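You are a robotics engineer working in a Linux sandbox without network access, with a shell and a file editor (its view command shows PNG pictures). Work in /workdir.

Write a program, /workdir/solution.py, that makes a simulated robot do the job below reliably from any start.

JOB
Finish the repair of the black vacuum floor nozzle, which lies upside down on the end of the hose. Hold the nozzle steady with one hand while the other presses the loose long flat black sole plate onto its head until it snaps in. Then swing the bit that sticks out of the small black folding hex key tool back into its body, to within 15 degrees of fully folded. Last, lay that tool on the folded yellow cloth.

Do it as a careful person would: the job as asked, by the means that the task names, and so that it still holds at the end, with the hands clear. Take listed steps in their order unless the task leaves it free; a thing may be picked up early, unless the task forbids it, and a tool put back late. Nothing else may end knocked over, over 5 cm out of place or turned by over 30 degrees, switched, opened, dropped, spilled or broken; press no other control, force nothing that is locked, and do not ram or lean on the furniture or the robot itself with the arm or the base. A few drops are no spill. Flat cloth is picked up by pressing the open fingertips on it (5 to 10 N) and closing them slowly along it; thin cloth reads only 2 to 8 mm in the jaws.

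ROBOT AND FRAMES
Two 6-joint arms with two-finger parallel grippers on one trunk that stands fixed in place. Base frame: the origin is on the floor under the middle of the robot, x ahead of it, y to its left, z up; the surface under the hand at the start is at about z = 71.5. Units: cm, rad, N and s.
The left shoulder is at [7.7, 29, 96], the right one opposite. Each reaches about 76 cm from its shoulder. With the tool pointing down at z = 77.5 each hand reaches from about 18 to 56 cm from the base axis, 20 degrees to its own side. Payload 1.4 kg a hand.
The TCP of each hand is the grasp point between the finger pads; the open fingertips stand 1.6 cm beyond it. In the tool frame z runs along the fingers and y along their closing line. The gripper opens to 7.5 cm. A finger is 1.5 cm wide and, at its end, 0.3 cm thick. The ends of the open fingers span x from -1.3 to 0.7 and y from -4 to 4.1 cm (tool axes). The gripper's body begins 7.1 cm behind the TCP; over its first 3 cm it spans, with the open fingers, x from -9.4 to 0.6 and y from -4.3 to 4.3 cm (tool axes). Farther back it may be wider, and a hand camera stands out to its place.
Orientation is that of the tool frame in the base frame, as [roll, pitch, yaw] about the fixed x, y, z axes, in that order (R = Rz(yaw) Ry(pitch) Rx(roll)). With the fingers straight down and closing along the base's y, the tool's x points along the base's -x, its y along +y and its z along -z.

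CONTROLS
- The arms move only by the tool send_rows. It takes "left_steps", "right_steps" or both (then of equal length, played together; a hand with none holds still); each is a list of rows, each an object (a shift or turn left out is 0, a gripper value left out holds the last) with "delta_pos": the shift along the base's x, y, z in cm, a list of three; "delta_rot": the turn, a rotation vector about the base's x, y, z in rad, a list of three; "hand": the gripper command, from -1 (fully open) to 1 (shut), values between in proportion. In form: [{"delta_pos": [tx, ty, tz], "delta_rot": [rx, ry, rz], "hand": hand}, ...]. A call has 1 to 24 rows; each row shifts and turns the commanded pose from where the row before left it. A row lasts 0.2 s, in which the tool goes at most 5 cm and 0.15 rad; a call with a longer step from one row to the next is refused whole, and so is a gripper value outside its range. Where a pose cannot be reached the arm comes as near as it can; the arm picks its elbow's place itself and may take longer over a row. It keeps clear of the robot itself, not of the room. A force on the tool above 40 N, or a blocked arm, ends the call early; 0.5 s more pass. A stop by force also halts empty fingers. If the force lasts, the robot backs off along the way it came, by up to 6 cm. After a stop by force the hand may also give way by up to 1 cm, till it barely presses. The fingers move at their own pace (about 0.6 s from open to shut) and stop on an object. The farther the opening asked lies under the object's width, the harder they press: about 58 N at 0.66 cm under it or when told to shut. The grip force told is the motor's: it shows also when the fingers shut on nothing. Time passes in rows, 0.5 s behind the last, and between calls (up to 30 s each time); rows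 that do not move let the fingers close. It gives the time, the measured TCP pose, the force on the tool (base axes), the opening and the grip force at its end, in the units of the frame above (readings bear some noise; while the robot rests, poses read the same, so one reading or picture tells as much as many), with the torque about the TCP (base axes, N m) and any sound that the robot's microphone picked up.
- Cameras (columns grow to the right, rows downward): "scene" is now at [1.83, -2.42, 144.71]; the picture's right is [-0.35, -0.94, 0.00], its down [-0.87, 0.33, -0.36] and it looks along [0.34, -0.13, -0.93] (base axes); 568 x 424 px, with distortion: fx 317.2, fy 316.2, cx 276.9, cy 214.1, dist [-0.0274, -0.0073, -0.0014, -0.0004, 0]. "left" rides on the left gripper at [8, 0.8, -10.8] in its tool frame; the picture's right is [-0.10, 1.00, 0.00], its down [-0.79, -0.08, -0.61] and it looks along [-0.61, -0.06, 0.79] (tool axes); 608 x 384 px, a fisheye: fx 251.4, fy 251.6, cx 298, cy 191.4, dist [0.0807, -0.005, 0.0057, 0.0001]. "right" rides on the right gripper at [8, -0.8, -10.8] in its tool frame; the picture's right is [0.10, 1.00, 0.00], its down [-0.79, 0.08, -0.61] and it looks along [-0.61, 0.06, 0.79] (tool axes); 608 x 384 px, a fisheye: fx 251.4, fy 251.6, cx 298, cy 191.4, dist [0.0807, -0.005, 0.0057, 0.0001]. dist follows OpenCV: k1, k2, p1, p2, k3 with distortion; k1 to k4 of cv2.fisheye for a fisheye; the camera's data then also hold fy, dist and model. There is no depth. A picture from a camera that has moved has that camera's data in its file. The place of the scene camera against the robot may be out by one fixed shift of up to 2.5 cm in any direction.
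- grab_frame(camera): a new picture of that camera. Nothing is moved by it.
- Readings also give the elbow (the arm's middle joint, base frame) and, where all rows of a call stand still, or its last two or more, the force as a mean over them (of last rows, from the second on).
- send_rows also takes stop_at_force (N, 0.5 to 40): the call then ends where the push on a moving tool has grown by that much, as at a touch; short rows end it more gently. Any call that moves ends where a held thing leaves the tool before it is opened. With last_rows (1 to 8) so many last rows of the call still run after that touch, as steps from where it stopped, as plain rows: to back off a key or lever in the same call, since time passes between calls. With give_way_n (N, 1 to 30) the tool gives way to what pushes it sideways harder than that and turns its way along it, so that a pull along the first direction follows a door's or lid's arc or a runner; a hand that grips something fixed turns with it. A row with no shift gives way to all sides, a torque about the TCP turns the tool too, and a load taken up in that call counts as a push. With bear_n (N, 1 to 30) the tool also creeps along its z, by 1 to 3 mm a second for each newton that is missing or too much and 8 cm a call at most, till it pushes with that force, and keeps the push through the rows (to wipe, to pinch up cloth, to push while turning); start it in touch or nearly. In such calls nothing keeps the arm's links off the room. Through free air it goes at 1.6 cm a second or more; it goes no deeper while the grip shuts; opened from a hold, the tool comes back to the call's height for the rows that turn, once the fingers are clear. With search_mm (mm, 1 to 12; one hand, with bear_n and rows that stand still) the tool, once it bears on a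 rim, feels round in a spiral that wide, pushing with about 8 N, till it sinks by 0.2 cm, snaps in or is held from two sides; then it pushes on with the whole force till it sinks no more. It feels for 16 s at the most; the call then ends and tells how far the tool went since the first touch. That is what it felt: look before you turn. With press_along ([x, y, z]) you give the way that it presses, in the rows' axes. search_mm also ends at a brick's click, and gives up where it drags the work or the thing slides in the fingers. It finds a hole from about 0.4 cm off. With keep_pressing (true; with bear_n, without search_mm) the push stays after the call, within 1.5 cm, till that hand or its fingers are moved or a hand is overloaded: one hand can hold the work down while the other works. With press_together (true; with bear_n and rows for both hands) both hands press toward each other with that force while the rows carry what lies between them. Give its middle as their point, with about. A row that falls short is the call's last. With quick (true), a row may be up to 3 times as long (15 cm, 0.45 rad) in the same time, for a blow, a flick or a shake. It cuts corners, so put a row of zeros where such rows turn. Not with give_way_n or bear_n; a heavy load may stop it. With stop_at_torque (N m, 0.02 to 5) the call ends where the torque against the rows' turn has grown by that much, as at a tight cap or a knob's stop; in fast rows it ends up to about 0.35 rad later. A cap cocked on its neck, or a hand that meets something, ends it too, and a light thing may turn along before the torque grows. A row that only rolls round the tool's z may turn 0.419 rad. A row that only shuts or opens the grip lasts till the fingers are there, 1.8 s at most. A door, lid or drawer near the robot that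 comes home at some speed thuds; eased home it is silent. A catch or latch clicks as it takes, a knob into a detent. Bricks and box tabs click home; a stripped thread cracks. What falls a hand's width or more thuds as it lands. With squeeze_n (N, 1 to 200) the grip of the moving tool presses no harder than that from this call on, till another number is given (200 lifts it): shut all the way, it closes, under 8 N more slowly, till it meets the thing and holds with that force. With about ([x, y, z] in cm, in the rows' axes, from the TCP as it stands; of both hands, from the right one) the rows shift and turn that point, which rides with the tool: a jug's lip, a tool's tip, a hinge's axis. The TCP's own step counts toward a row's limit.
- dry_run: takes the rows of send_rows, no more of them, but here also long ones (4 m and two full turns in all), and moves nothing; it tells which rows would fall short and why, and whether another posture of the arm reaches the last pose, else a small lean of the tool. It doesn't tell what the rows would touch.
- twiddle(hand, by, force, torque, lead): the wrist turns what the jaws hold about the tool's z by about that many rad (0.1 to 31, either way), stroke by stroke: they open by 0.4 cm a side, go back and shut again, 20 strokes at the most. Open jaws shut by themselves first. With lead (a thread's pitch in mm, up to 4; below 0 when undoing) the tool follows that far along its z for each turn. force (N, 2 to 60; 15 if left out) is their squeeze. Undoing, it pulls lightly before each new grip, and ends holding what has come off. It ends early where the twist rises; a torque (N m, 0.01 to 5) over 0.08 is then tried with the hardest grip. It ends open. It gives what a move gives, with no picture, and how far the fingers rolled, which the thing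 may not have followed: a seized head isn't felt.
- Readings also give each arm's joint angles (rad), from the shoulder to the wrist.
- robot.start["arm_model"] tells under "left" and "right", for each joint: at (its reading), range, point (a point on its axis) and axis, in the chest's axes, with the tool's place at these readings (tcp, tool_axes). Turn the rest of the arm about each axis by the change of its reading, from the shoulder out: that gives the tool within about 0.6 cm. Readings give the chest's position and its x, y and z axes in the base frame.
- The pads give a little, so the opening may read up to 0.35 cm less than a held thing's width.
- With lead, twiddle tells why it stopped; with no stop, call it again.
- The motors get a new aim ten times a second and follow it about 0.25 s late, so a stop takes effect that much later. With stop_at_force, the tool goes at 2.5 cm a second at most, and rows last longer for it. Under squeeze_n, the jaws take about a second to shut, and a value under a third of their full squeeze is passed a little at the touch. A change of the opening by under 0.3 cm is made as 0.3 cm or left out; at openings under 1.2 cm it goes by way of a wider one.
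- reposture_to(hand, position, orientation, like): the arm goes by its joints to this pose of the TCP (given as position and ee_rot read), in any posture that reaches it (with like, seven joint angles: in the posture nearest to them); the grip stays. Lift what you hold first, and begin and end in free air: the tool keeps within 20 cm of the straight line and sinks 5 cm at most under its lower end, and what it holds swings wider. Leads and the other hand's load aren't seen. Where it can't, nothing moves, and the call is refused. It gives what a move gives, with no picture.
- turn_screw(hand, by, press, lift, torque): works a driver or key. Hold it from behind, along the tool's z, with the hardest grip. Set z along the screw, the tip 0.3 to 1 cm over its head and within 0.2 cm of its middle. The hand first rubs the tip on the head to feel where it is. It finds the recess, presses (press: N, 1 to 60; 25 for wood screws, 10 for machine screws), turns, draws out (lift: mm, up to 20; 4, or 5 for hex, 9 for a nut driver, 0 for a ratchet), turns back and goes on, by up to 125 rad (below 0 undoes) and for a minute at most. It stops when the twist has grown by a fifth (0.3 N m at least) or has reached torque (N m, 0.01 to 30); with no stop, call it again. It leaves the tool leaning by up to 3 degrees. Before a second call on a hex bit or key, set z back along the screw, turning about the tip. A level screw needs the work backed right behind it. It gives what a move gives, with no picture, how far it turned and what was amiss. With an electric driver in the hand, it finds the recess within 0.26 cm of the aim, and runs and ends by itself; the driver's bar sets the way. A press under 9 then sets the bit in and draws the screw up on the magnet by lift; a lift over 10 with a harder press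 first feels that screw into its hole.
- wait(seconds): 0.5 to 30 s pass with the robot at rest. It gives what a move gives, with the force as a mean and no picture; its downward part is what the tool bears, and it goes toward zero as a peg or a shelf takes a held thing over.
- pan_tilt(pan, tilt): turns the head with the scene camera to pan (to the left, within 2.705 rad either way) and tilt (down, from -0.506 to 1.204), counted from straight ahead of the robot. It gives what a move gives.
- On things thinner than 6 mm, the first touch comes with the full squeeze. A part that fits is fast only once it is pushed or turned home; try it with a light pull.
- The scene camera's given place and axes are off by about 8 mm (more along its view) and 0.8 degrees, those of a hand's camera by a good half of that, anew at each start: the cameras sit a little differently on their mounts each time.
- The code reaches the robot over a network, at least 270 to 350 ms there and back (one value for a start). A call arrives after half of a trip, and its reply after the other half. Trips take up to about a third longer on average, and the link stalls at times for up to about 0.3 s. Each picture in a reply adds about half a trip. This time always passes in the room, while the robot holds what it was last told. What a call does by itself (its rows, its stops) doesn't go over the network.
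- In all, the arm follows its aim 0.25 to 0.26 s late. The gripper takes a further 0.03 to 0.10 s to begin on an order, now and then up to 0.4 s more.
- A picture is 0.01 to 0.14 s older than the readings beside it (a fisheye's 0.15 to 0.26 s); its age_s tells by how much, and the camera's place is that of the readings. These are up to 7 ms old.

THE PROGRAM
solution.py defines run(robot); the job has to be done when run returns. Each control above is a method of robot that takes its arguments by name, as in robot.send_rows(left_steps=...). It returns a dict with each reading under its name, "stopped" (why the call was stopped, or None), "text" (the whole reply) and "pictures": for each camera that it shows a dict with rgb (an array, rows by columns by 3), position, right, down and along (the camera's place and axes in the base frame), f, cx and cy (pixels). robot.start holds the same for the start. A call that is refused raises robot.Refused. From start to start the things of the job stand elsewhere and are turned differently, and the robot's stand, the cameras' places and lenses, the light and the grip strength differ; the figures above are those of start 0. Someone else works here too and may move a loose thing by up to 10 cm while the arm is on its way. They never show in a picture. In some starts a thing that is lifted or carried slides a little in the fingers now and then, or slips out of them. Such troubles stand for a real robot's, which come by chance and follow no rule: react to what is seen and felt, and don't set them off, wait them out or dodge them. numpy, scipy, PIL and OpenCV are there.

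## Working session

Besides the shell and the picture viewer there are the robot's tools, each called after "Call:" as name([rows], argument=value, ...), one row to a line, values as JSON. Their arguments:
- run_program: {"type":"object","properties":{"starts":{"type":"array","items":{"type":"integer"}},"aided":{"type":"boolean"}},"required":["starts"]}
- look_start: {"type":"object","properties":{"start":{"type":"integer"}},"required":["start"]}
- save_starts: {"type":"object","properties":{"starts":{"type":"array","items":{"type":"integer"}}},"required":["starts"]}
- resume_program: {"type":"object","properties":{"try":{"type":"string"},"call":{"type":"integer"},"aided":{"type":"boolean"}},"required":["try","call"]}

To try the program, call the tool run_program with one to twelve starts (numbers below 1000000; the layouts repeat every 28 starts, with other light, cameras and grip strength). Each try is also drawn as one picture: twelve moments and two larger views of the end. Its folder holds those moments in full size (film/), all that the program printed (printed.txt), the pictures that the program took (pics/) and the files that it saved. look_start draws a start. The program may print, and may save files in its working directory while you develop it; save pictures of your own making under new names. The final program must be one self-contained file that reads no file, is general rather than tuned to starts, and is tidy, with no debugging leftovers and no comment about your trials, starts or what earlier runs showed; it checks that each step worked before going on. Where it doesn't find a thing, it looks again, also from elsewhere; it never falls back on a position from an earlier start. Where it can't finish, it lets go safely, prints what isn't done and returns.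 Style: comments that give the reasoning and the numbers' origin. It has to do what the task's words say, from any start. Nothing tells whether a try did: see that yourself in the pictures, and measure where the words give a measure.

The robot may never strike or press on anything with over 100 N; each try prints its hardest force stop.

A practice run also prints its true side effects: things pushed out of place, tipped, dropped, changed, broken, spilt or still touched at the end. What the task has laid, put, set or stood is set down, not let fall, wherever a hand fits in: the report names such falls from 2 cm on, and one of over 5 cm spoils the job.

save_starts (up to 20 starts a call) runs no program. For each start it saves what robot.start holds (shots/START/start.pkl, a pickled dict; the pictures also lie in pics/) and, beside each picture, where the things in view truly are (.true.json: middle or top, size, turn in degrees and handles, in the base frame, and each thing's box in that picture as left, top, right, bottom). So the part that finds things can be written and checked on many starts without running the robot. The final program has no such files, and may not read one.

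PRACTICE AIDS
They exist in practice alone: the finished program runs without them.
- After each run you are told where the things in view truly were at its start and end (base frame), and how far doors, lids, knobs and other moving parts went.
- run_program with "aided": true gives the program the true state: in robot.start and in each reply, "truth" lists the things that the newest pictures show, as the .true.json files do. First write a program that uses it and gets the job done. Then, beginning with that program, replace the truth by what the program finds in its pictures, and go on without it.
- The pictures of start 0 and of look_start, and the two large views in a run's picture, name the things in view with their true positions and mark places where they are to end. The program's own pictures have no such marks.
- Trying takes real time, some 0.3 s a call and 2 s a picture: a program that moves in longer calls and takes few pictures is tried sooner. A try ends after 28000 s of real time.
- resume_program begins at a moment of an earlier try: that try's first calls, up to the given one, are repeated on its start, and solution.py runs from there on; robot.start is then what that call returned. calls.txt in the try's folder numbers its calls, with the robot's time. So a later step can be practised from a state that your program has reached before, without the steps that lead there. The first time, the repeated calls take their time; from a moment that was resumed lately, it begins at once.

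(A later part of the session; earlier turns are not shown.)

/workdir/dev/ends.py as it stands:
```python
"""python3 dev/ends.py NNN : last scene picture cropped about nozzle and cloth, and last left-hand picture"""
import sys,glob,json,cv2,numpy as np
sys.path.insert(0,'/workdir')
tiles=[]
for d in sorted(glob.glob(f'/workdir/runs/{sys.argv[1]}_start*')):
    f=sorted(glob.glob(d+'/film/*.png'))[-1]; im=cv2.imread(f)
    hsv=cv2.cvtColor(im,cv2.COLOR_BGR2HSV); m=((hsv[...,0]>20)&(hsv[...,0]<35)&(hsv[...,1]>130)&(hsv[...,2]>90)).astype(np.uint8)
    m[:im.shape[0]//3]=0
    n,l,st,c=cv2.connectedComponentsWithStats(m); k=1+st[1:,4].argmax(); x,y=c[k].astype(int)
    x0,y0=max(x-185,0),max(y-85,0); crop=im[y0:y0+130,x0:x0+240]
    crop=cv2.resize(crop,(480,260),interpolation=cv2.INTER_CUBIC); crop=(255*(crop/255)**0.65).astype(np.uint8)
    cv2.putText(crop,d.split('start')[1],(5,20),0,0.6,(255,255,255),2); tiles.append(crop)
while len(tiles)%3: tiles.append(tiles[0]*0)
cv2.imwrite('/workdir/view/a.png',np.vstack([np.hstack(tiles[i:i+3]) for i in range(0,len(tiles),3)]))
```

Call:
run_program(starts=[71048,71049,71050,71051,71052,71053,71054,71055,71056,71057])

```text
start 71048: the program ran to its end; ended at 491 s after 314 calls; force stops 0; side effects: none; picture: runs/081_start71048/film.png
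truly, at the start (base frame, cm): vacuum floor nozzle middle [48.8, -1.5, 73.5], turned 105.0 degrees; nozzle head middle [57.2, 2.9, 72.8], turned to 0.0 degrees (shut -14.0, open 14.0); folding hex key tool middle [59.4, -23.6, 72.6], turned 164.0 degrees; folded cleaning cloth middle [43.1, -27.6, 72.5], turned -135.0 degrees; vacuum hose handle middle [34.3, -13.0, 73.4], turned 105.0 degrees; steel parts dish middle [47.7, -44.2, 72.3], turned -131.0 degrees; six millimetre hex key middle [59.4, -21.5, 72.7], turned to 0.0 degrees (shut 0.0, open 180.0); five millimetre hex key middle [60.3, -21.7, 72.7], turned to 0.0 degrees (shut 0.0, open 180.0); far nozzle wheel middle [54.9, -4.0, 74.4], turned to 0.0 degrees (shut 0.0, open 360.0)
truly, at the end (base frame, cm): vacuum floor nozzle middle [48.7, -0.9, 73.5], turned 105.0 degrees; nozzle head middle [57.1, 3.5, 72.8], turned to -0.0 degrees (shut -14.0, open 14.0); folding hex key tool middle [41.9, -28.1, 74.6], turned -81.0 degrees; folded cleaning cloth middle [43.1, -27.6, 72.5], turned -135.0 degrees; six millimetre hex key middle [39.9, -29.0, 74.7], turned to 0.2 degrees (shut 0.0, open 180.0); five millimetre hex key middle [39.8, -28.1, 74.7], turned to 0.2 degrees (shut 0.0, open 180.0); four millimetre hex key middle [39.7, -27.5, 74.7], turned to 0.2 degrees (shut 0.0, open 180.0); steel parts dish middle [47.7, -44.2, 72.3], turned -131.0 degrees; vacuum hose handle middle [34.4, -12.6, 73.4], turned 106.0 degrees
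truly, parts that move: nozzle head turns from -14 (shut) to 14 (open) degrees: 0 at the start, 0 to 0.5 on the way, -0 at the end; six millimetre hex key turns from 0 (shut) to 180 (open) degrees: 0 at the start, 0 to 0.2 on the way, 0.2 at the end; five millimetre hex key turns from 0 (shut) to 180 (open) degrees: 0 at the start, 0 to 0.2 on the way, 0.2 at the end; far nozzle wheel turns from 0 (shut) to 360 (open) degrees: 0 at the start, 0 to 0 on the way, -0 at the end; fold-out cross-head bit turns from 0 (shut) to 180 (open) degrees: 178 at the start, 12.7 to 180 on the way, 12.8 at the end; near nozzle wheel turns from 0 (shut) to 360 (open) degrees: 0 at the start, 0 to 0 on the way, -0 at the end; fan speed knob turns from 0 (shut) to 100 (open) degrees: 0 at the start, 0 to 0 on the way, 0 at the end; four millimetre hex key turns from 0 (shut) to 180 (open) degrees: 0 at the start, 0 to 0.2 on the way, 0.2 at the end
Done: the sole plate is snapped in, and the folded tool lies on the cloth.

start 71049: the program ran to its end; ended at 448 s after 300 calls; force stops 0; side effects: none; picture: runs/081_start71049/film.png
truly, at the start (base frame, cm): vacuum floor nozzle middle [45.2, 2.1, 73.5], turned 105.0 degrees; nozzle head middle [53.7, 6.5, 72.8], turned to 0.0 degrees (shut -14.0, open 14.0); fold-out cross-head bit middle [48.4, -14.9, 72.5], turned to 178.0 degrees (shut 0.0, open 180.0); folding hex key tool middle [53.0, -12.5, 72.6], turned 120.0 degrees; folded cleaning cloth middle [39.6, -24.0, 72.5], turned -135.0 degrees; vacuum hose handle middle [30.8, -9.4, 73.4], turned 105.0 degrees; steel parts dish middle [44.2, -40.7, 72.3], turned -131.0 degrees; far nozzle wheel middle [51.4, -0.5, 74.4], turned to 0.0 degrees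 (shut 0.0, open 360.0); plastic chip middle [15.2, -22.7, 71.6], turned -165.0 degrees; near nozzle wheel middle [46.4, 6.9, 74.4], turned to 0.0 degrees (shut 0.0, open 360.0); black hand vacuum plug middle [71.1, -28.6, 73.4], turned 110.0 degrees
truly, at the end (base frame, cm): vacuum floor nozzle middle [45.4, 2.3, 73.5], turned 102.0 degrees; nozzle head middle [54.1, 6.3, 72.8], turned to -0.0 degrees (shut -14.0, open 14.0); folding hex key tool middle [40.6, -24.2, 74.6], turned -76.0 degrees; folded cleaning cloth middle [39.6, -24.3, 72.5], turned -135.0 degrees; six millimetre hex key middle [38.7, -25.3, 74.6], turned to 0.4 degrees (shut 0.0, open 180.0); five millimetre hex key middle [38.5, -24.4, 74.6], turned to 0.8 degrees (shut 0.0, open 180.0); steel parts dish middle [44.2, -40.7, 72.3], turned -131.0 degrees; four millimetre hex key middle [38.3, -23.8, 74.6], turned to 1.1 degrees (shut 0.0, open 180.0); vacuum hose handle middle [30.7, -8.9, 73.4], turned 105.0 degrees
truly, parts that move: nozzle head turns from -14 (shut) to 14 (open) degrees: 0 at the start, -0.1 to 0.1 on the way, -0 at the end; fold-out cross-head bit turns from 0 (shut) to 180 (open) degrees: 178 at the start, 12.5 to 178 on the way, 12.6 at the end; far nozzle wheel turns from 0 (shut) to 360 (open) degrees: 0 at the start, 0 to 0 on the way, 0 at the end; near nozzle wheel turns from 0 (shut) to 360 (open) degrees: 0 at the start, 0 to 0 on the way, 0 at the end; fan speed knob turns from 0 (shut) to 100 (open) degrees: 0 at the start, 0 to 0 on the way, 0 at the end; six millimetre hex key turns from 0 (shut) to 180 (open) degrees: 0 at the start, 0 to 0.4 on the way, 0.4 at the end; three millimetre hex key turns from 0 (shut) to 180 (open) degrees: 0 at the start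, 0 to 1.4 on the way, 1.4 at the end; five millimetre hex key turns from 0 (shut) to 180 (open) degrees: 0 at the start, 0 to 0.8 on the way, 0.8 at the end
folding the bit: stopped in row 5 (right hand): the held thing left the tool; the commanded pose is now the measured one
folding the bit: stopped in row 2 (right hand): the held thing left the tool; the commanded pose is now the measured one
Done: the sole plate is snapped in, and the folded tool lies on the cloth.

start 71050: the program ran to its end; ended at 560 s after 342 calls; force stops 0; side effects: none; picture: runs/081_start71050/film.png
truly, at the start (base frame, cm): vacuum floor nozzle middle [45.2, 2.1, 73.5], turned 105.0 degrees; nozzle head middle [53.7, 6.5, 72.8], turned to 0.0 degrees (shut -14.0, open 14.0); folding hex key tool middle [59.4, -14.7, 72.6], turned -130.0 degrees; folded cleaning cloth middle [39.6, -24.0, 72.5], turned -135.0 degrees; vacuum hose handle middle [30.8, -9.4, 73.4], turned 105.0 degrees; near nozzle wheel middle [46.4, 6.9, 74.4], turned to 0.0 degrees (shut 0.0, open 360.0); steel parts dish middle [44.2, -40.7, 72.3], turned -131.0 degrees; far nozzle wheel middle [51.4, -0.5, 74.4], turned to 0.0 degrees (shut 0.0, open 360.0)
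truly, at the end (base frame, cm): vacuum floor nozzle middle [45.0, 2.7, 73.5], turned 106.0 degrees; nozzle head middle [53.4, 7.2, 72.8], turned to -0.0 degrees (shut -14.0, open 14.0); fold-out cross-head bit middle [37.1, -24.1, 74.3], turned to 13.0 degrees (shut 0.0, open 180.0); folding hex key tool middle [38.5, -24.1, 74.6], turned 101.0 degrees; folded cleaning cloth middle [39.4, -23.6, 72.5], turned -135.0 degrees; two millimetre hex key middle [36.6, -25.4, 74.7], turned to 2.7 degrees (shut 0.0, open 180.0); steel parts dish middle [44.2, -40.7, 72.3], turned -131.0 degrees; three millimetre hex key middle [36.3, -23.5, 74.7], turned to 0.9 degrees (shut 0.0, open 180.0); five millimetre hex key middle [40.6, -24.0, 74.6], turned to 4.5 degrees (shut 0.0, open 180.0); six millimetre hex key middle [40.5, -23.1, 74.5], turned to 6.1 degrees (shut 0.0, open 180.0); vacuum hose handle middle [30.7, -9.0, 73.4], turned 106.0 degrees; near nozzle wheel middle [46.1, 7.5, 74.4], turned to 0.0 degrees (shut 0.0, open 360.0)
truly, parts that move: nozzle head turns from -14 (shut) to 14 (open) degrees: 0 at the start, -0.1 to 0 on the way, -0 at the end; near nozzle wheel turns from 0 (shut) to 360 (open) degrees: 0 at the start, 0 to 0 on the way, 0 at the end; far nozzle wheel turns from 0 (shut) to 360 (open) degrees: 0 at the start, 0 to 0 on the way, 0 at the end; fold-out cross-head bit turns from 0 (shut) to 180 (open) degrees: 178 at the start, 12.9 to 178.2 on the way, 13 at the end; four millimetre hex key turns from 0 (shut) to 180 (open) degrees: 0 at the start, 0 to 4 on the way, 4 at the end; five millimetre hex key turns from 0 (shut) to 180 (open) degrees: 0 at the start, 0 to 4.5 on the way, 4.5 at the end; six millimetre hex key turns from 0 (shut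) to 180 (open) degrees: 0 at the start, 0 to 6.1 on the way, 6.1 at the end; two millimetre hex key turns from 0 (shut) to 180 (open) degrees: 0 at the start, 0 to 2.7 on the way, 2.7 at the end
snapping the sole plate in: stopped in row 4 (left hand): the held thing left the tool; the commanded pose is now the measured one
folding the bit: stopped in row 10 (right hand): the held thing left the tool; the commanded pose is now the measured one
folding the bit: stopped in row 3 (right hand): the held thing left the tool; the commanded pose is now the measured one
Done: the sole plate is snapped in, and the folded tool lies on the cloth.

start 71051: the program ran to its end; ended at 385 s after 228 calls; force stops 0; side effects: none; picture: runs/081_start71051/film.png
truly, at the start (base frame, cm): vacuum floor nozzle middle [45.2, 2.1, 73.5], turned 105.0 degrees; nozzle head middle [53.7, 6.5, 72.8], turned to 0.0 degrees (shut -14.0, open 14.0); folding hex key tool middle [55.7, -18.4, 72.6], turned -35.0 degrees; folded cleaning cloth middle [39.6, -24.0, 72.5], turned -135.0 degrees; near nozzle wheel middle [46.4, 6.9, 74.4], turned to 0.0 degrees (shut 0.0, open 360.0); vacuum hose handle middle [30.8, -9.4, 73.4], turned 105.0 degrees; far nozzle wheel middle [51.4, -0.5, 74.4], turned to 0.0 degrees (shut 0.0, open 360.0); plastic chip middle [15.2, -22.7, 71.6], turned -165.0 degrees; six millimetre hex key middle [54.9, -20.5, 72.7], turned to 0.0 degrees (shut 0.0, open 180.0); steel parts dish middle [44.2, -40.7, 72.3], turned -131.0 degrees; nozzle sole plate middle [63.0, 14.9, 72.0], turned -135.0 degrees
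truly, at the end (base frame, cm): vacuum floor nozzle middle [45.2, 2.2, 73.5], turned 105.0 degrees; nozzle head middle [53.7, 6.6, 72.8], turned to -0.0 degrees (shut -14.0, open 14.0); fold-out cross-head bit middle [37.7, -24.1, 74.4], turned to 10.9 degrees (shut 0.0, open 180.0); folding hex key tool middle [39.1, -24.0, 74.6], turned 101.0 degrees; folded cleaning cloth middle [39.6, -24.0, 72.5], turned -135.0 degrees; two millimetre hex key middle [37.2, -25.3, 74.7], turned to 0.6 degrees (shut 0.0, open 180.0); steel parts dish middle [44.2, -40.7, 72.3], turned -131.0 degrees; three millimetre hex key middle [36.8, -23.5, 74.7], turned to 0.4 degrees (shut 0.0, open 180.0); five millimetre hex key middle [41.2, -23.9, 74.7], turned to 0.1 degrees (shut 0.0, open 180.0); six millimetre hex key middle [41.0, -23.0, 74.7], turned to 0.1 degrees (shut 0.0, open 180.0); vacuum hose handle middle [30.8, -9.3, 73.4], turned 105.0 degrees
truly, parts that move: nozzle head turns from -14 (shut) to 14 (open) degrees: 0 at the start, 0 to 0 on the way, -0 at the end; near nozzle wheel turns from 0 (shut) to 360 (open) degrees: 0 at the start, -0.1 to 0 on the way, -0.1 at the end; far nozzle wheel turns from 0 (shut) to 360 (open) degrees: 0 at the start, -0.1 to 0 on the way, -0.1 at the end; six millimetre hex key turns from 0 (shut) to 180 (open) degrees: 0 at the start, 0 to 0.1 on the way, 0.1 at the end; fold-out cross-head bit turns from 0 (shut) to 180 (open) degrees: 178 at the start, 10.9 to 180 on the way, 10.9 at the end; five millimetre hex key turns from 0 (shut) to 180 (open) degrees: 0 at the start, 0 to 0.1 on the way, 0.1 at the end; four millimetre hex key turns from 0 (shut) to 180 (open) degrees: 0 at the start, 0 to 0.6 on the way, 0.6 at the end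; three millimetre hex key turns from 0 (shut) to 180 (open) degrees: 0 at the start, 0 to 0.4 on the way, 0.4 at the end
laying the tool on the cloth: stopped in row 5 (right hand): the held thing left the tool; the commanded pose is now the measured one
Done: the sole plate is snapped in, and the folded tool lies on the cloth.

start 71052: the program ran to its end; ended at 352 s after 223 calls; force stops 0; side effects: none; picture: runs/081_start71052/film.png
truly, at the start (base frame, cm): vacuum floor nozzle middle [41.7, -1.5, 73.5], turned 105.0 degrees; nozzle head middle [50.2, 2.9, 72.8], turned to 0.0 degrees (shut -14.0, open 14.0); fold-out cross-head bit middle [54.2, -17.3, 72.5], turned to 178.0 degrees (shut 0.0, open 180.0); folding hex key tool middle [59.4, -16.9, 72.6], turned 97.0 degrees; folded cleaning cloth middle [36.1, -27.6, 72.5], turned -135.0 degrees; near nozzle wheel middle [42.9, 3.4, 74.4], turned to 0.0 degrees (shut 0.0, open 360.0); far nozzle wheel middle [47.9, -4.0, 74.4], turned to 0.0 degrees (shut 0.0, open 360.0); vacuum hose handle middle [27.3, -13.0, 73.4], turned 105.0 degrees; nozzle sole plate middle [59.5, 11.4, 72.0], turned -135.0 degrees; steel parts dish middle [40.7, -44.2, 72.3], turned -131.0 degrees; hand vacuum dust cup middle [71.6, 7.3, 76.8], turned -140.0 degrees; black hand vacuum plug middle [67.5, -32.2, 73.4], turned 110.0 degrees; clear-handled screwdriver middle [72.8, 13.6, 72.0], turned -144.0 degrees
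truly, at the end (base frame, cm): vacuum floor nozzle middle [41.6, -1.1, 73.5], turned 105.0 degrees; nozzle head middle [50.1, 3.3, 72.8], turned to -0.0 degrees (shut -14.0, open 14.0); folding hex key tool middle [36.2, -27.6, 74.6], turned -84.0 degrees; folded cleaning cloth middle [36.1, -27.6, 72.5], turned -135.0 degrees; six millimetre hex key middle [34.2, -28.4, 74.7], turned to 0.2 degrees (shut 0.0, open 180.0); five millimetre hex key middle [34.1, -27.5, 74.7], turned to 0.2 degrees (shut 0.0, open 180.0); four millimetre hex key middle [34.0, -26.8, 74.7], turned to 0.2 degrees (shut 0.0, open 180.0); steel parts dish middle [40.7, -44.2, 72.3], turned -131.0 degrees; vacuum hose handle middle [27.3, -12.7, 73.4], turned 106.0 degrees
truly, parts that move: nozzle head turns from -14 (shut) to 14 (open) degrees: 0 at the start, 0 to 0 on the way, -0 at the end; fold-out cross-head bit turns from 0 (shut) to 180 (open) degrees: 178 at the start, 12.6 to 180 on the way, 12.7 at the end; near nozzle wheel turns from 0 (shut) to 360 (open) degrees: 0 at the start, 0 to 0 on the way, 0 at the end; far nozzle wheel turns from 0 (shut) to 360 (open) degrees: 0 at the start, 0 to 0 on the way, 0 at the end; two millimetre hex key turns from 0 (shut) to 180 (open) degrees: 0 at the start, 0 to 0.1 on the way, 0.1 at the end; three millimetre hex key turns from 0 (shut) to 180 (open) degrees: 0 at the start, 0 to 0.1 on the way, 0.1 at the end; six millimetre hex key turns from 0 (shut) to 180 (open) degrees: 0 at the start, 0 to 0.2 on the way, 0.2 at the end; five millimetre hex key turns from 0 (shut) to 180 (open) degrees: 0 at the start, 0 to 0.2 on the way, 0.2 at the end
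Done: the sole plate is snapped in, and the folded tool lies on the cloth.

start 71053: the program ran to its end; ended at 418 s after 263 calls; force stops 1, the hardest at 40 N; side effects: none; picture: runs/081_start71053/film.png
truly, at the start (base frame, cm): vacuum floor nozzle middle [48.8, -1.5, 73.5], turned 105.0 degrees; nozzle head middle [57.2, 2.9, 72.8], turned to 0.0 degrees (shut -14.0, open 14.0); fold-out cross-head bit middle [51.0, -18.8, 72.5], turned to 178.0 degrees (shut 0.0, open 180.0); folding hex key tool middle [55.8, -21.0, 72.6], turned 67.0 degrees; folded cleaning cloth middle [43.1, -27.6, 72.5], turned -135.0 degrees; vacuum hose handle middle [34.3, -13.0, 73.4], turned 105.0 degrees; plastic chip middle [33.0, -4.8, 71.6], turned -165.0 degrees; two millimetre hex key middle [53.5, -21.0, 72.6], turned to 0.0 degrees (shut 0.0, open 180.0); steel parts dish middle [47.7, -44.2, 72.3], turned -131.0 degrees; far nozzle wheel middle [54.9, -4.0, 74.4], turned to 0.0 degrees (shut 0.0, open 360.0); near nozzle wheel middle [49.9, 3.4, 74.4], turned to 0.0 degrees (shut 0.0, open 360.0)
truly, at the end (base frame, cm): vacuum floor nozzle middle [48.8, -1.3, 73.5], turned 105.0 degrees; nozzle head middle [57.3, 3.1, 72.8], turned to -0.0 degrees (shut -14.0, open 14.0); folding hex key tool middle [42.5, -27.9, 74.6], turned -85.0 degrees; folded cleaning cloth middle [43.2, -28.0, 72.5], turned -135.0 degrees; six millimetre hex key middle [40.5, -28.7, 74.7], turned to 0.2 degrees (shut 0.0, open 180.0); five millimetre hex key middle [40.4, -27.8, 74.7], turned to 0.2 degrees (shut 0.0, open 180.0); four millimetre hex key middle [40.4, -27.1, 74.7], turned to 0.2 degrees (shut 0.0, open 180.0); steel parts dish middle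 [47.7, -44.2, 72.3], turned -131.0 degrees; vacuum hose handle middle [34.4, -12.8, 73.4], turned 105.0 degrees; plastic chip middle [33.0, -4.8, 71.6], turned -165.0 degrees
truly, parts that move: nozzle head turns from -14 (shut) to 14 (open) degrees: 0 at the start, 0 to 0.7 on the way, -0 at the end; fold-out cross-head bit turns from 0 (shut) to 180 (open) degrees: 178 at the start, 12.5 to 179.9 on the way, 12.6 at the end; two millimetre hex key turns from 0 (shut) to 180 (open) degrees: 0 at the start, 0 to 0.2 on the way, 0.2 at the end; far nozzle wheel turns from 0 (shut) to 360 (open) degrees: 0 at the start, 0 to 0 on the way, 0 at the end; near nozzle wheel turns from 0 (shut) to 360 (open) degrees: 0 at the start, 0 to 0 on the way, 0 at the end; three millimetre hex key turns from 0 (shut) to 180 (open) degrees: 0 at the start, 0 to 0.2 on the way, 0.2 at the end; five millimetre hex key turns from 0 (shut) to 180 (open) degrees: 0 at the start, 0 to 0.2 on the way, 0.2 at the end; six millimetre hex key turns from 0 (shut) to 180 (open) degrees: 0 at the start, 0 to 0.2 on the way, 0.2 at the end
Done: the sole plate is snapped in, and the folded tool lies on the cloth.

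start 71054: the program ran to its end; ended at 388 s after 240 calls; force stops 0; side effects: none; picture: runs/081_start71054/film.png
truly, at the start (base frame, cm): vacuum floor nozzle middle [48.8, -1.5, 73.5], turned 105.0 degrees; nozzle head middle [57.2, 2.9, 72.8], turned to 0.0 degrees (shut -14.0, open 14.0); fold-out cross-head bit middle [54.4, -19.1, 72.5], turned to 178.0 degrees (shut 0.0, open 180.0); folding hex key tool middle [58.2, -15.5, 72.6], turned 136.0 degrees; folded cleaning cloth middle [43.1, -27.6, 72.5], turned -135.0 degrees; vacuum hose handle middle [34.3, -13.0, 73.4], turned 105.0 degrees; far nozzle wheel middle [54.9, -4.0, 74.4], turned to 0.0 degrees (shut 0.0, open 360.0); near nozzle wheel middle [49.9, 3.4, 74.4], turned to 0.0 degrees (shut 0.0, open 360.0); steel parts dish middle [47.7, -44.2, 72.3], turned -131.0 degrees
truly, at the end (base frame, cm): vacuum floor nozzle middle [48.7, -1.2, 73.5], turned 105.0 degrees; nozzle head middle [57.2, 3.3, 72.8], turned to -0.0 degrees (shut -14.0, open 14.0); folding hex key tool middle [42.3, -28.0, 74.6], turned -85.0 degrees; folded cleaning cloth middle [43.1, -27.6, 72.5], turned -135.0 degrees; six millimetre hex key middle [40.3, -28.8, 74.7], turned to 0.2 degrees (shut 0.0, open 180.0); five millimetre hex key middle [40.2, -27.9, 74.7], turned to 0.2 degrees (shut 0.0, open 180.0); four millimetre hex key middle [40.1, -27.2, 74.7], turned to 0.2 degrees (shut 0.0, open 180.0); steel parts dish middle [47.7, -44.2, 72.3], turned -131.0 degrees; vacuum hose handle middle [34.3, -12.8, 73.4], turned 105.0 degrees
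truly, parts that move: nozzle head turns from -14 (shut) to 14 (open) degrees: 0 at the start, 0 to 0 on the way, -0 at the end; fold-out cross-head bit turns from 0 (shut) to 180 (open) degrees: 178 at the start, 12.7 to 179.2 on the way, 12.8 at the end; far nozzle wheel turns from 0 (shut) to 360 (open) degrees: 0 at the start, 0 to 0 on the way, 0 at the end; near nozzle wheel turns from 0 (shut) to 360 (open) degrees: 0 at the start, 0 to 0 on the way, 0 at the end; hand vacuum switch turns from -11 (shut) to 11 (open) degrees: -11 at the start, -11 to -11 on the way, -11 at the end; six millimetre hex key turns from 0 (shut) to 180 (open) degrees: 0 at the start, 0 to 0.2 on the way, 0.2 at the end; three millimetre hex key turns from 0 (shut) to 180 (open) degrees: 0 at the start, 0 to 0.2 on the way, 0.2 at the end; five millimetre hex key turns from 0 (shut) to 180 (open) degrees: 0 at the start, 0 to 0.2 on the way, 0.2 at the end
Done: the sole plate is snapped in, and the folded tool lies on the cloth.

start 71055: the program ran to its end; ended at 370 s after 225 calls; force stops 0; side effects: none; picture: runs/081_start71055/film.png
truly, at the start (base frame, cm): vacuum floor nozzle middle [45.2, 2.1, 73.5], turned 105.0 degrees; nozzle head middle [53.7, 6.5, 72.8], turned to 0.0 degrees (shut -14.0, open 14.0); fold-out cross-head bit middle [51.7, -20.8, 72.5], turned to 178.0 degrees (shut 0.0, open 180.0); folding hex key tool middle [51.8, -15.5, 72.6], turned -179.0 degrees; folded cleaning cloth middle [39.6, -24.0, 72.5], turned -135.0 degrees; vacuum hose handle middle [30.8, -9.4, 73.4], turned 105.0 degrees; six millimetre hex key middle [51.2, -13.4, 72.7], turned to 0.0 degrees (shut 0.0, open 180.0); five millimetre hex key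 middle [52.1, -13.4, 72.7], turned to 0.0 degrees (shut 0.0, open 180.0); plastic chip middle [15.2, -22.7, 71.6], turned -165.0 degrees; steel parts dish middle [44.2, -40.7, 72.3], turned -131.0 degrees; far nozzle wheel middle [51.4, -0.5, 74.4], turned to 0.0 degrees (shut 0.0, open 360.0); near nozzle wheel middle [46.4, 6.9, 74.4], turned to 0.0 degrees (shut 0.0, open 360.0)
truly, at the end (base frame, cm): vacuum floor nozzle middle [45.2, 2.3, 73.5], turned 105.0 degrees; nozzle head middle [53.7, 6.7, 72.8], turned to -0.0 degrees (shut -14.0, open 14.0); fold-out cross-head bit middle [37.8, -23.8, 74.3], turned to 12.5 degrees (shut 0.0, open 180.0); folding hex key tool middle [39.2, -23.7, 74.6], turned 102.0 degrees; folded cleaning cloth middle [39.5, -23.5, 72.5], turned -135.0 degrees; two millimetre hex key middle [37.3, -25.0, 74.7], turned to 0.2 degrees (shut 0.0, open 180.0); steel parts dish middle [44.2, -40.7, 72.3], turned -131.0 degrees; three millimetre hex key middle [36.9, -23.2, 74.7], turned to 0.2 degrees (shut 0.0, open 180.0); five millimetre hex key middle [41.3, -23.5, 74.7], turned to 0.2 degrees (shut 0.0, open 180.0); six millimetre hex key middle [41.1, -22.6, 74.7], turned to 0.2 degrees (shut 0.0, open 180.0); vacuum hose handle middle [30.8, -9.3, 73.4], turned 105.0 degrees; near nozzle wheel middle [46.3, 7.1, 74.4], turned to 0.0 degrees (shut 0.0, open 360.0)
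truly, parts that move: nozzle head turns from -14 (shut) to 14 (open) degrees: 0 at the start, -0.1 to 0 on the way, -0 at the end; fold-out cross-head bit turns from 0 (shut) to 180 (open) degrees: 178 at the start, 12.4 to 179.6 on the way, 12.5 at the end; six millimetre hex key turns from 0 (shut) to 180 (open) degrees: 0 at the start, 0 to 0.2 on the way, 0.2 at the end; five millimetre hex key turns from 0 (shut) to 180 (open) degrees: 0 at the start, 0 to 0.2 on the way, 0.2 at the end; far nozzle wheel turns from 0 (shut) to 360 (open) degrees: 0 at the start, 0 to 0 on the way, 0 at the end; near nozzle wheel turns from 0 (shut) to 360 (open) degrees: 0 at the start, 0 to 0 on the way, 0 at the end; four millimetre hex key turns from 0 (shut) to 180 (open) degrees: 0 at the start, 0 to 0.2 on the way, 0.2 at the end; three millimetre hex key turns from 0 (shut) to 180 (open) degrees: 0 at the start, 0 to 0.2 on the way, 0.2 at the end
Done: the sole plate is snapped in, and the folded tool lies on the cloth.

start 71056: the program ran to its end; ended at 384 s after 226 calls; force stops 0; side effects: none; picture: runs/081_start71056/film.png
truly, at the start (base frame, cm): vacuum floor nozzle middle [45.2, 2.1, 73.5], turned 105.0 degrees; nozzle head middle [53.7, 6.5, 72.8], turned to 0.0 degrees (shut -14.0, open 14.0); fold-out cross-head bit middle [62.1, -18.2, 72.5], turned to 178.0 degrees (shut 0.0, open 180.0); folding hex key tool middle [59.5, -13.7, 72.6], turned -148.0 degrees; folded cleaning cloth middle [39.6, -24.0, 72.5], turned -135.0 degrees; vacuum hose handle middle [30.8, -9.4, 73.4], turned 105.0 degrees; steel parts dish middle [44.2, -40.7, 72.3], turned -131.0 degrees; plastic chip middle [15.2, -22.7, 71.6], turned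 -165.0 degrees; far nozzle wheel middle [51.4, -0.5, 74.4], turned to 0.0 degrees (shut 0.0, open 360.0); near nozzle wheel middle [46.4, 6.9, 74.4], turned to 0.0 degrees (shut 0.0, open 360.0); black hand vacuum plug middle [71.1, -28.6, 73.4], turned 110.0 degrees
truly, at the end (base frame, cm): vacuum floor nozzle middle [45.2, 2.3, 73.5], turned 105.0 degrees; nozzle head middle [53.6, 6.7, 72.8], turned to -0.0 degrees (shut -14.0, open 14.0); folding hex key tool middle [39.0, -24.6, 74.6], turned -79.0 degrees; folded cleaning cloth middle [39.6, -24.1, 72.5], turned -135.0 degrees; six millimetre hex key middle [37.0, -25.6, 74.7], turned to 0.2 degrees (shut 0.0, open 180.0); five millimetre hex key middle [36.9, -24.7, 74.7], turned to 0.2 degrees (shut 0.0, open 180.0); four millimetre hex key middle [36.7, -24.1, 74.7], turned to 0.2 degrees (shut 0.0, open 180.0); steel parts dish middle [44.2, -40.7, 72.3], turned -131.0 degrees; vacuum hose handle middle [30.8, -9.2, 73.4], turned 105.0 degrees; near nozzle wheel middle [46.3, 7.2, 74.4], turned to 0.0 degrees (shut 0.0, open 360.0)
truly, parts that move: nozzle head turns from -14 (shut) to 14 (open) degrees: 0 at the start, -0.1 to 0.1 on the way, -0 at the end; fold-out cross-head bit turns from 0 (shut) to 180 (open) degrees: 178 at the start, 12.8 to 180 on the way, 13 at the end; far nozzle wheel turns from 0 (shut) to 360 (open) degrees: 0 at the start, 0 to 0 on the way, 0 at the end; near nozzle wheel turns from 0 (shut) to 360 (open) degrees: 0 at the start, 0 to 0 on the way, 0 at the end; fan speed knob turns from 0 (shut) to 100 (open) degrees: 0 at the start, 0 to 0 on the way, 0 at the end; six millimetre hex key turns from 0 (shut) to 180 (open) degrees: 0 at the start, 0 to 0.2 on the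 way, 0.2 at the end; five millimetre hex key turns from 0 (shut) to 180 (open) degrees: 0 at the start, 0 to 0.2 on the way, 0.2 at the end; four millimetre hex key turns from 0 (shut) to 180 (open) degrees: 0 at the start, 0 to 0.2 on the way, 0.2 at the end
Done: the sole plate is snapped in, and the folded tool lies on the cloth.

start 71057: the program ran to its end; ended at 304 s after 194 calls; force stops 1, the hardest at 40 N; side effects: none; picture: runs/081_start71057/film.png
truly, at the start (base frame, cm): vacuum floor nozzle middle [45.2, -5.0, 73.5], turned 105.0 degrees; nozzle head middle [53.7, -0.6, 72.8], turned to 0.0 degrees (shut -14.0, open 14.0); fold-out cross-head bit middle [57.7, -25.9, 72.5], turned to 178.0 degrees (shut 0.0, open 180.0); folding hex key tool middle [52.7, -24.1, 72.6], turned -108.0 degrees; folded cleaning cloth middle [39.6, -31.1, 72.5], turned -135.0 degrees; vacuum hose handle middle [30.8, -16.5, 73.4], turned 105.0 degrees; six millimetre hex key middle [50.5, -24.1, 72.7], turned to 0.0 degrees (shut 0.0, open 180.0); five millimetre hex key middle [50.8, -23.2, 72.7], turned to 0.0 degrees (shut 0.0, open 180.0); plastic chip middle [15.2, -29.7, 71.6], turned -165.0 degrees; steel parts dish middle [44.2, -47.7, 72.3], turned -131.0 degrees; far nozzle wheel middle [51.4, -7.5, 74.4], turned to 0.0 degrees (shut 0.0, open 360.0); near nozzle wheel middle [46.4, -0.2, 74.4], turned to 0.0 degrees (shut 0.0, open 360.0); black hand vacuum plug middle [71.1, -35.7, 73.4], turned 110.0 degrees
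truly, at the end (base frame, cm): vacuum floor nozzle middle [45.1, -4.7, 73.5], turned 105.0 degrees; nozzle head middle [53.6, -0.3, 72.8], turned to -0.0 degrees (shut -14.0, open 14.0); fold-out cross-head bit middle [37.5, -30.9, 74.3], turned to 12.5 degrees (shut 0.0, open 180.0); folding hex key tool middle [38.9, -31.1, 74.6], turned 91.0 degrees; folded cleaning cloth middle [39.5, -31.1, 72.5], turned -135.0 degrees; three millimetre hex key middle [36.8, -30.1, 74.7], turned to 0.1 degrees (shut 0.0, open 180.0); six millimetre hex key middle [41.0, -30.4, 74.7], turned to 0.1 degrees (shut 0.0, open 180.0); steel parts dish middle [44.2, -47.7, 72.3], turned -131.0 degrees; vacuum hose handle middle [30.8, -16.3, 73.4], turned 105.0 degrees; plastic chip middle [29.4, -8.3, 71.6], turned -165.0 degrees
truly, parts that move: nozzle head turns from -14 (shut) to 14 (open) degrees: 0 at the start, 0 to 0 on the way, -0 at the end; fold-out cross-head bit turns from 0 (shut) to 180 (open) degrees: 178 at the start, 12.4 to 180 on the way, 12.5 at the end; six millimetre hex key turns from 0 (shut) to 180 (open) degrees: 0 at the start, 0 to 0.1 on the way, 0.1 at the end; five millimetre hex key turns from 0 (shut) to 180 (open) degrees: 0 at the start, 0 to 0.1 on the way, 0.1 at the end; far nozzle wheel turns from 0 (shut) to 360 (open) degrees: 0 at the start, 0 to 0.1 on the way, 0.1 at the end; near nozzle wheel turns from 0 (shut) to 360 (open) degrees: 0 at the start, 0 to 0.1 on the way, 0.1 at the end; four millimetre hex key turns from 0 (shut) to 180 (open) degrees: 0 at the start, 0 to 0.1 on the way, 0.1 at the end; two millimetre hex key turns from 0 (shut) to 180 (open) degrees: 0 at the start, 0 to 0.1 on the way, 0.1 at the end
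Done: the sole plate is snapped in, and the folded tool lies on the cloth.
```

```bash
cd /workdir; python3 dev/ends.py 081; grep -h "!!" runs/0[5-8]*/out.txt | grep -i "force" | sed 's/^[0-9]* //' | cut -c1-110 | sed 's/row [0-9]*/row N/' | sort | uniq -c | sort -rn | head
```

```text
      7 !! ['rise', 'park'] None stopped in row N (left hand): the force on the tool passed its limit at 40 N (the rea
      1 !! ['rise', 'press_plate'] None stopped in row N (left hand): the force on the tool passed its limit at 40 N (
      1 !! ['put_back', 'park'] None stopped in row N (right hand): the force on the tool passed its limit at 40 N (th
      1 !! ['press_plate', 'fit_plate'] snap stopped in row N (left hand): the force on the tool passed its limit at 4
      1 !! ['press_plate', 'fit_plate'] snap stopped in row N (left hand): the force on the tool passed its limit at 
      1 !! ['open', 'set_down'] None stopped in row N (right hand): the force on the tool passed its limit at 40 N (th
      1 !! ['drag_clear', 'grasp_tool'] None stopped in row N (right hand): the force on the tool passed its limit at 
```

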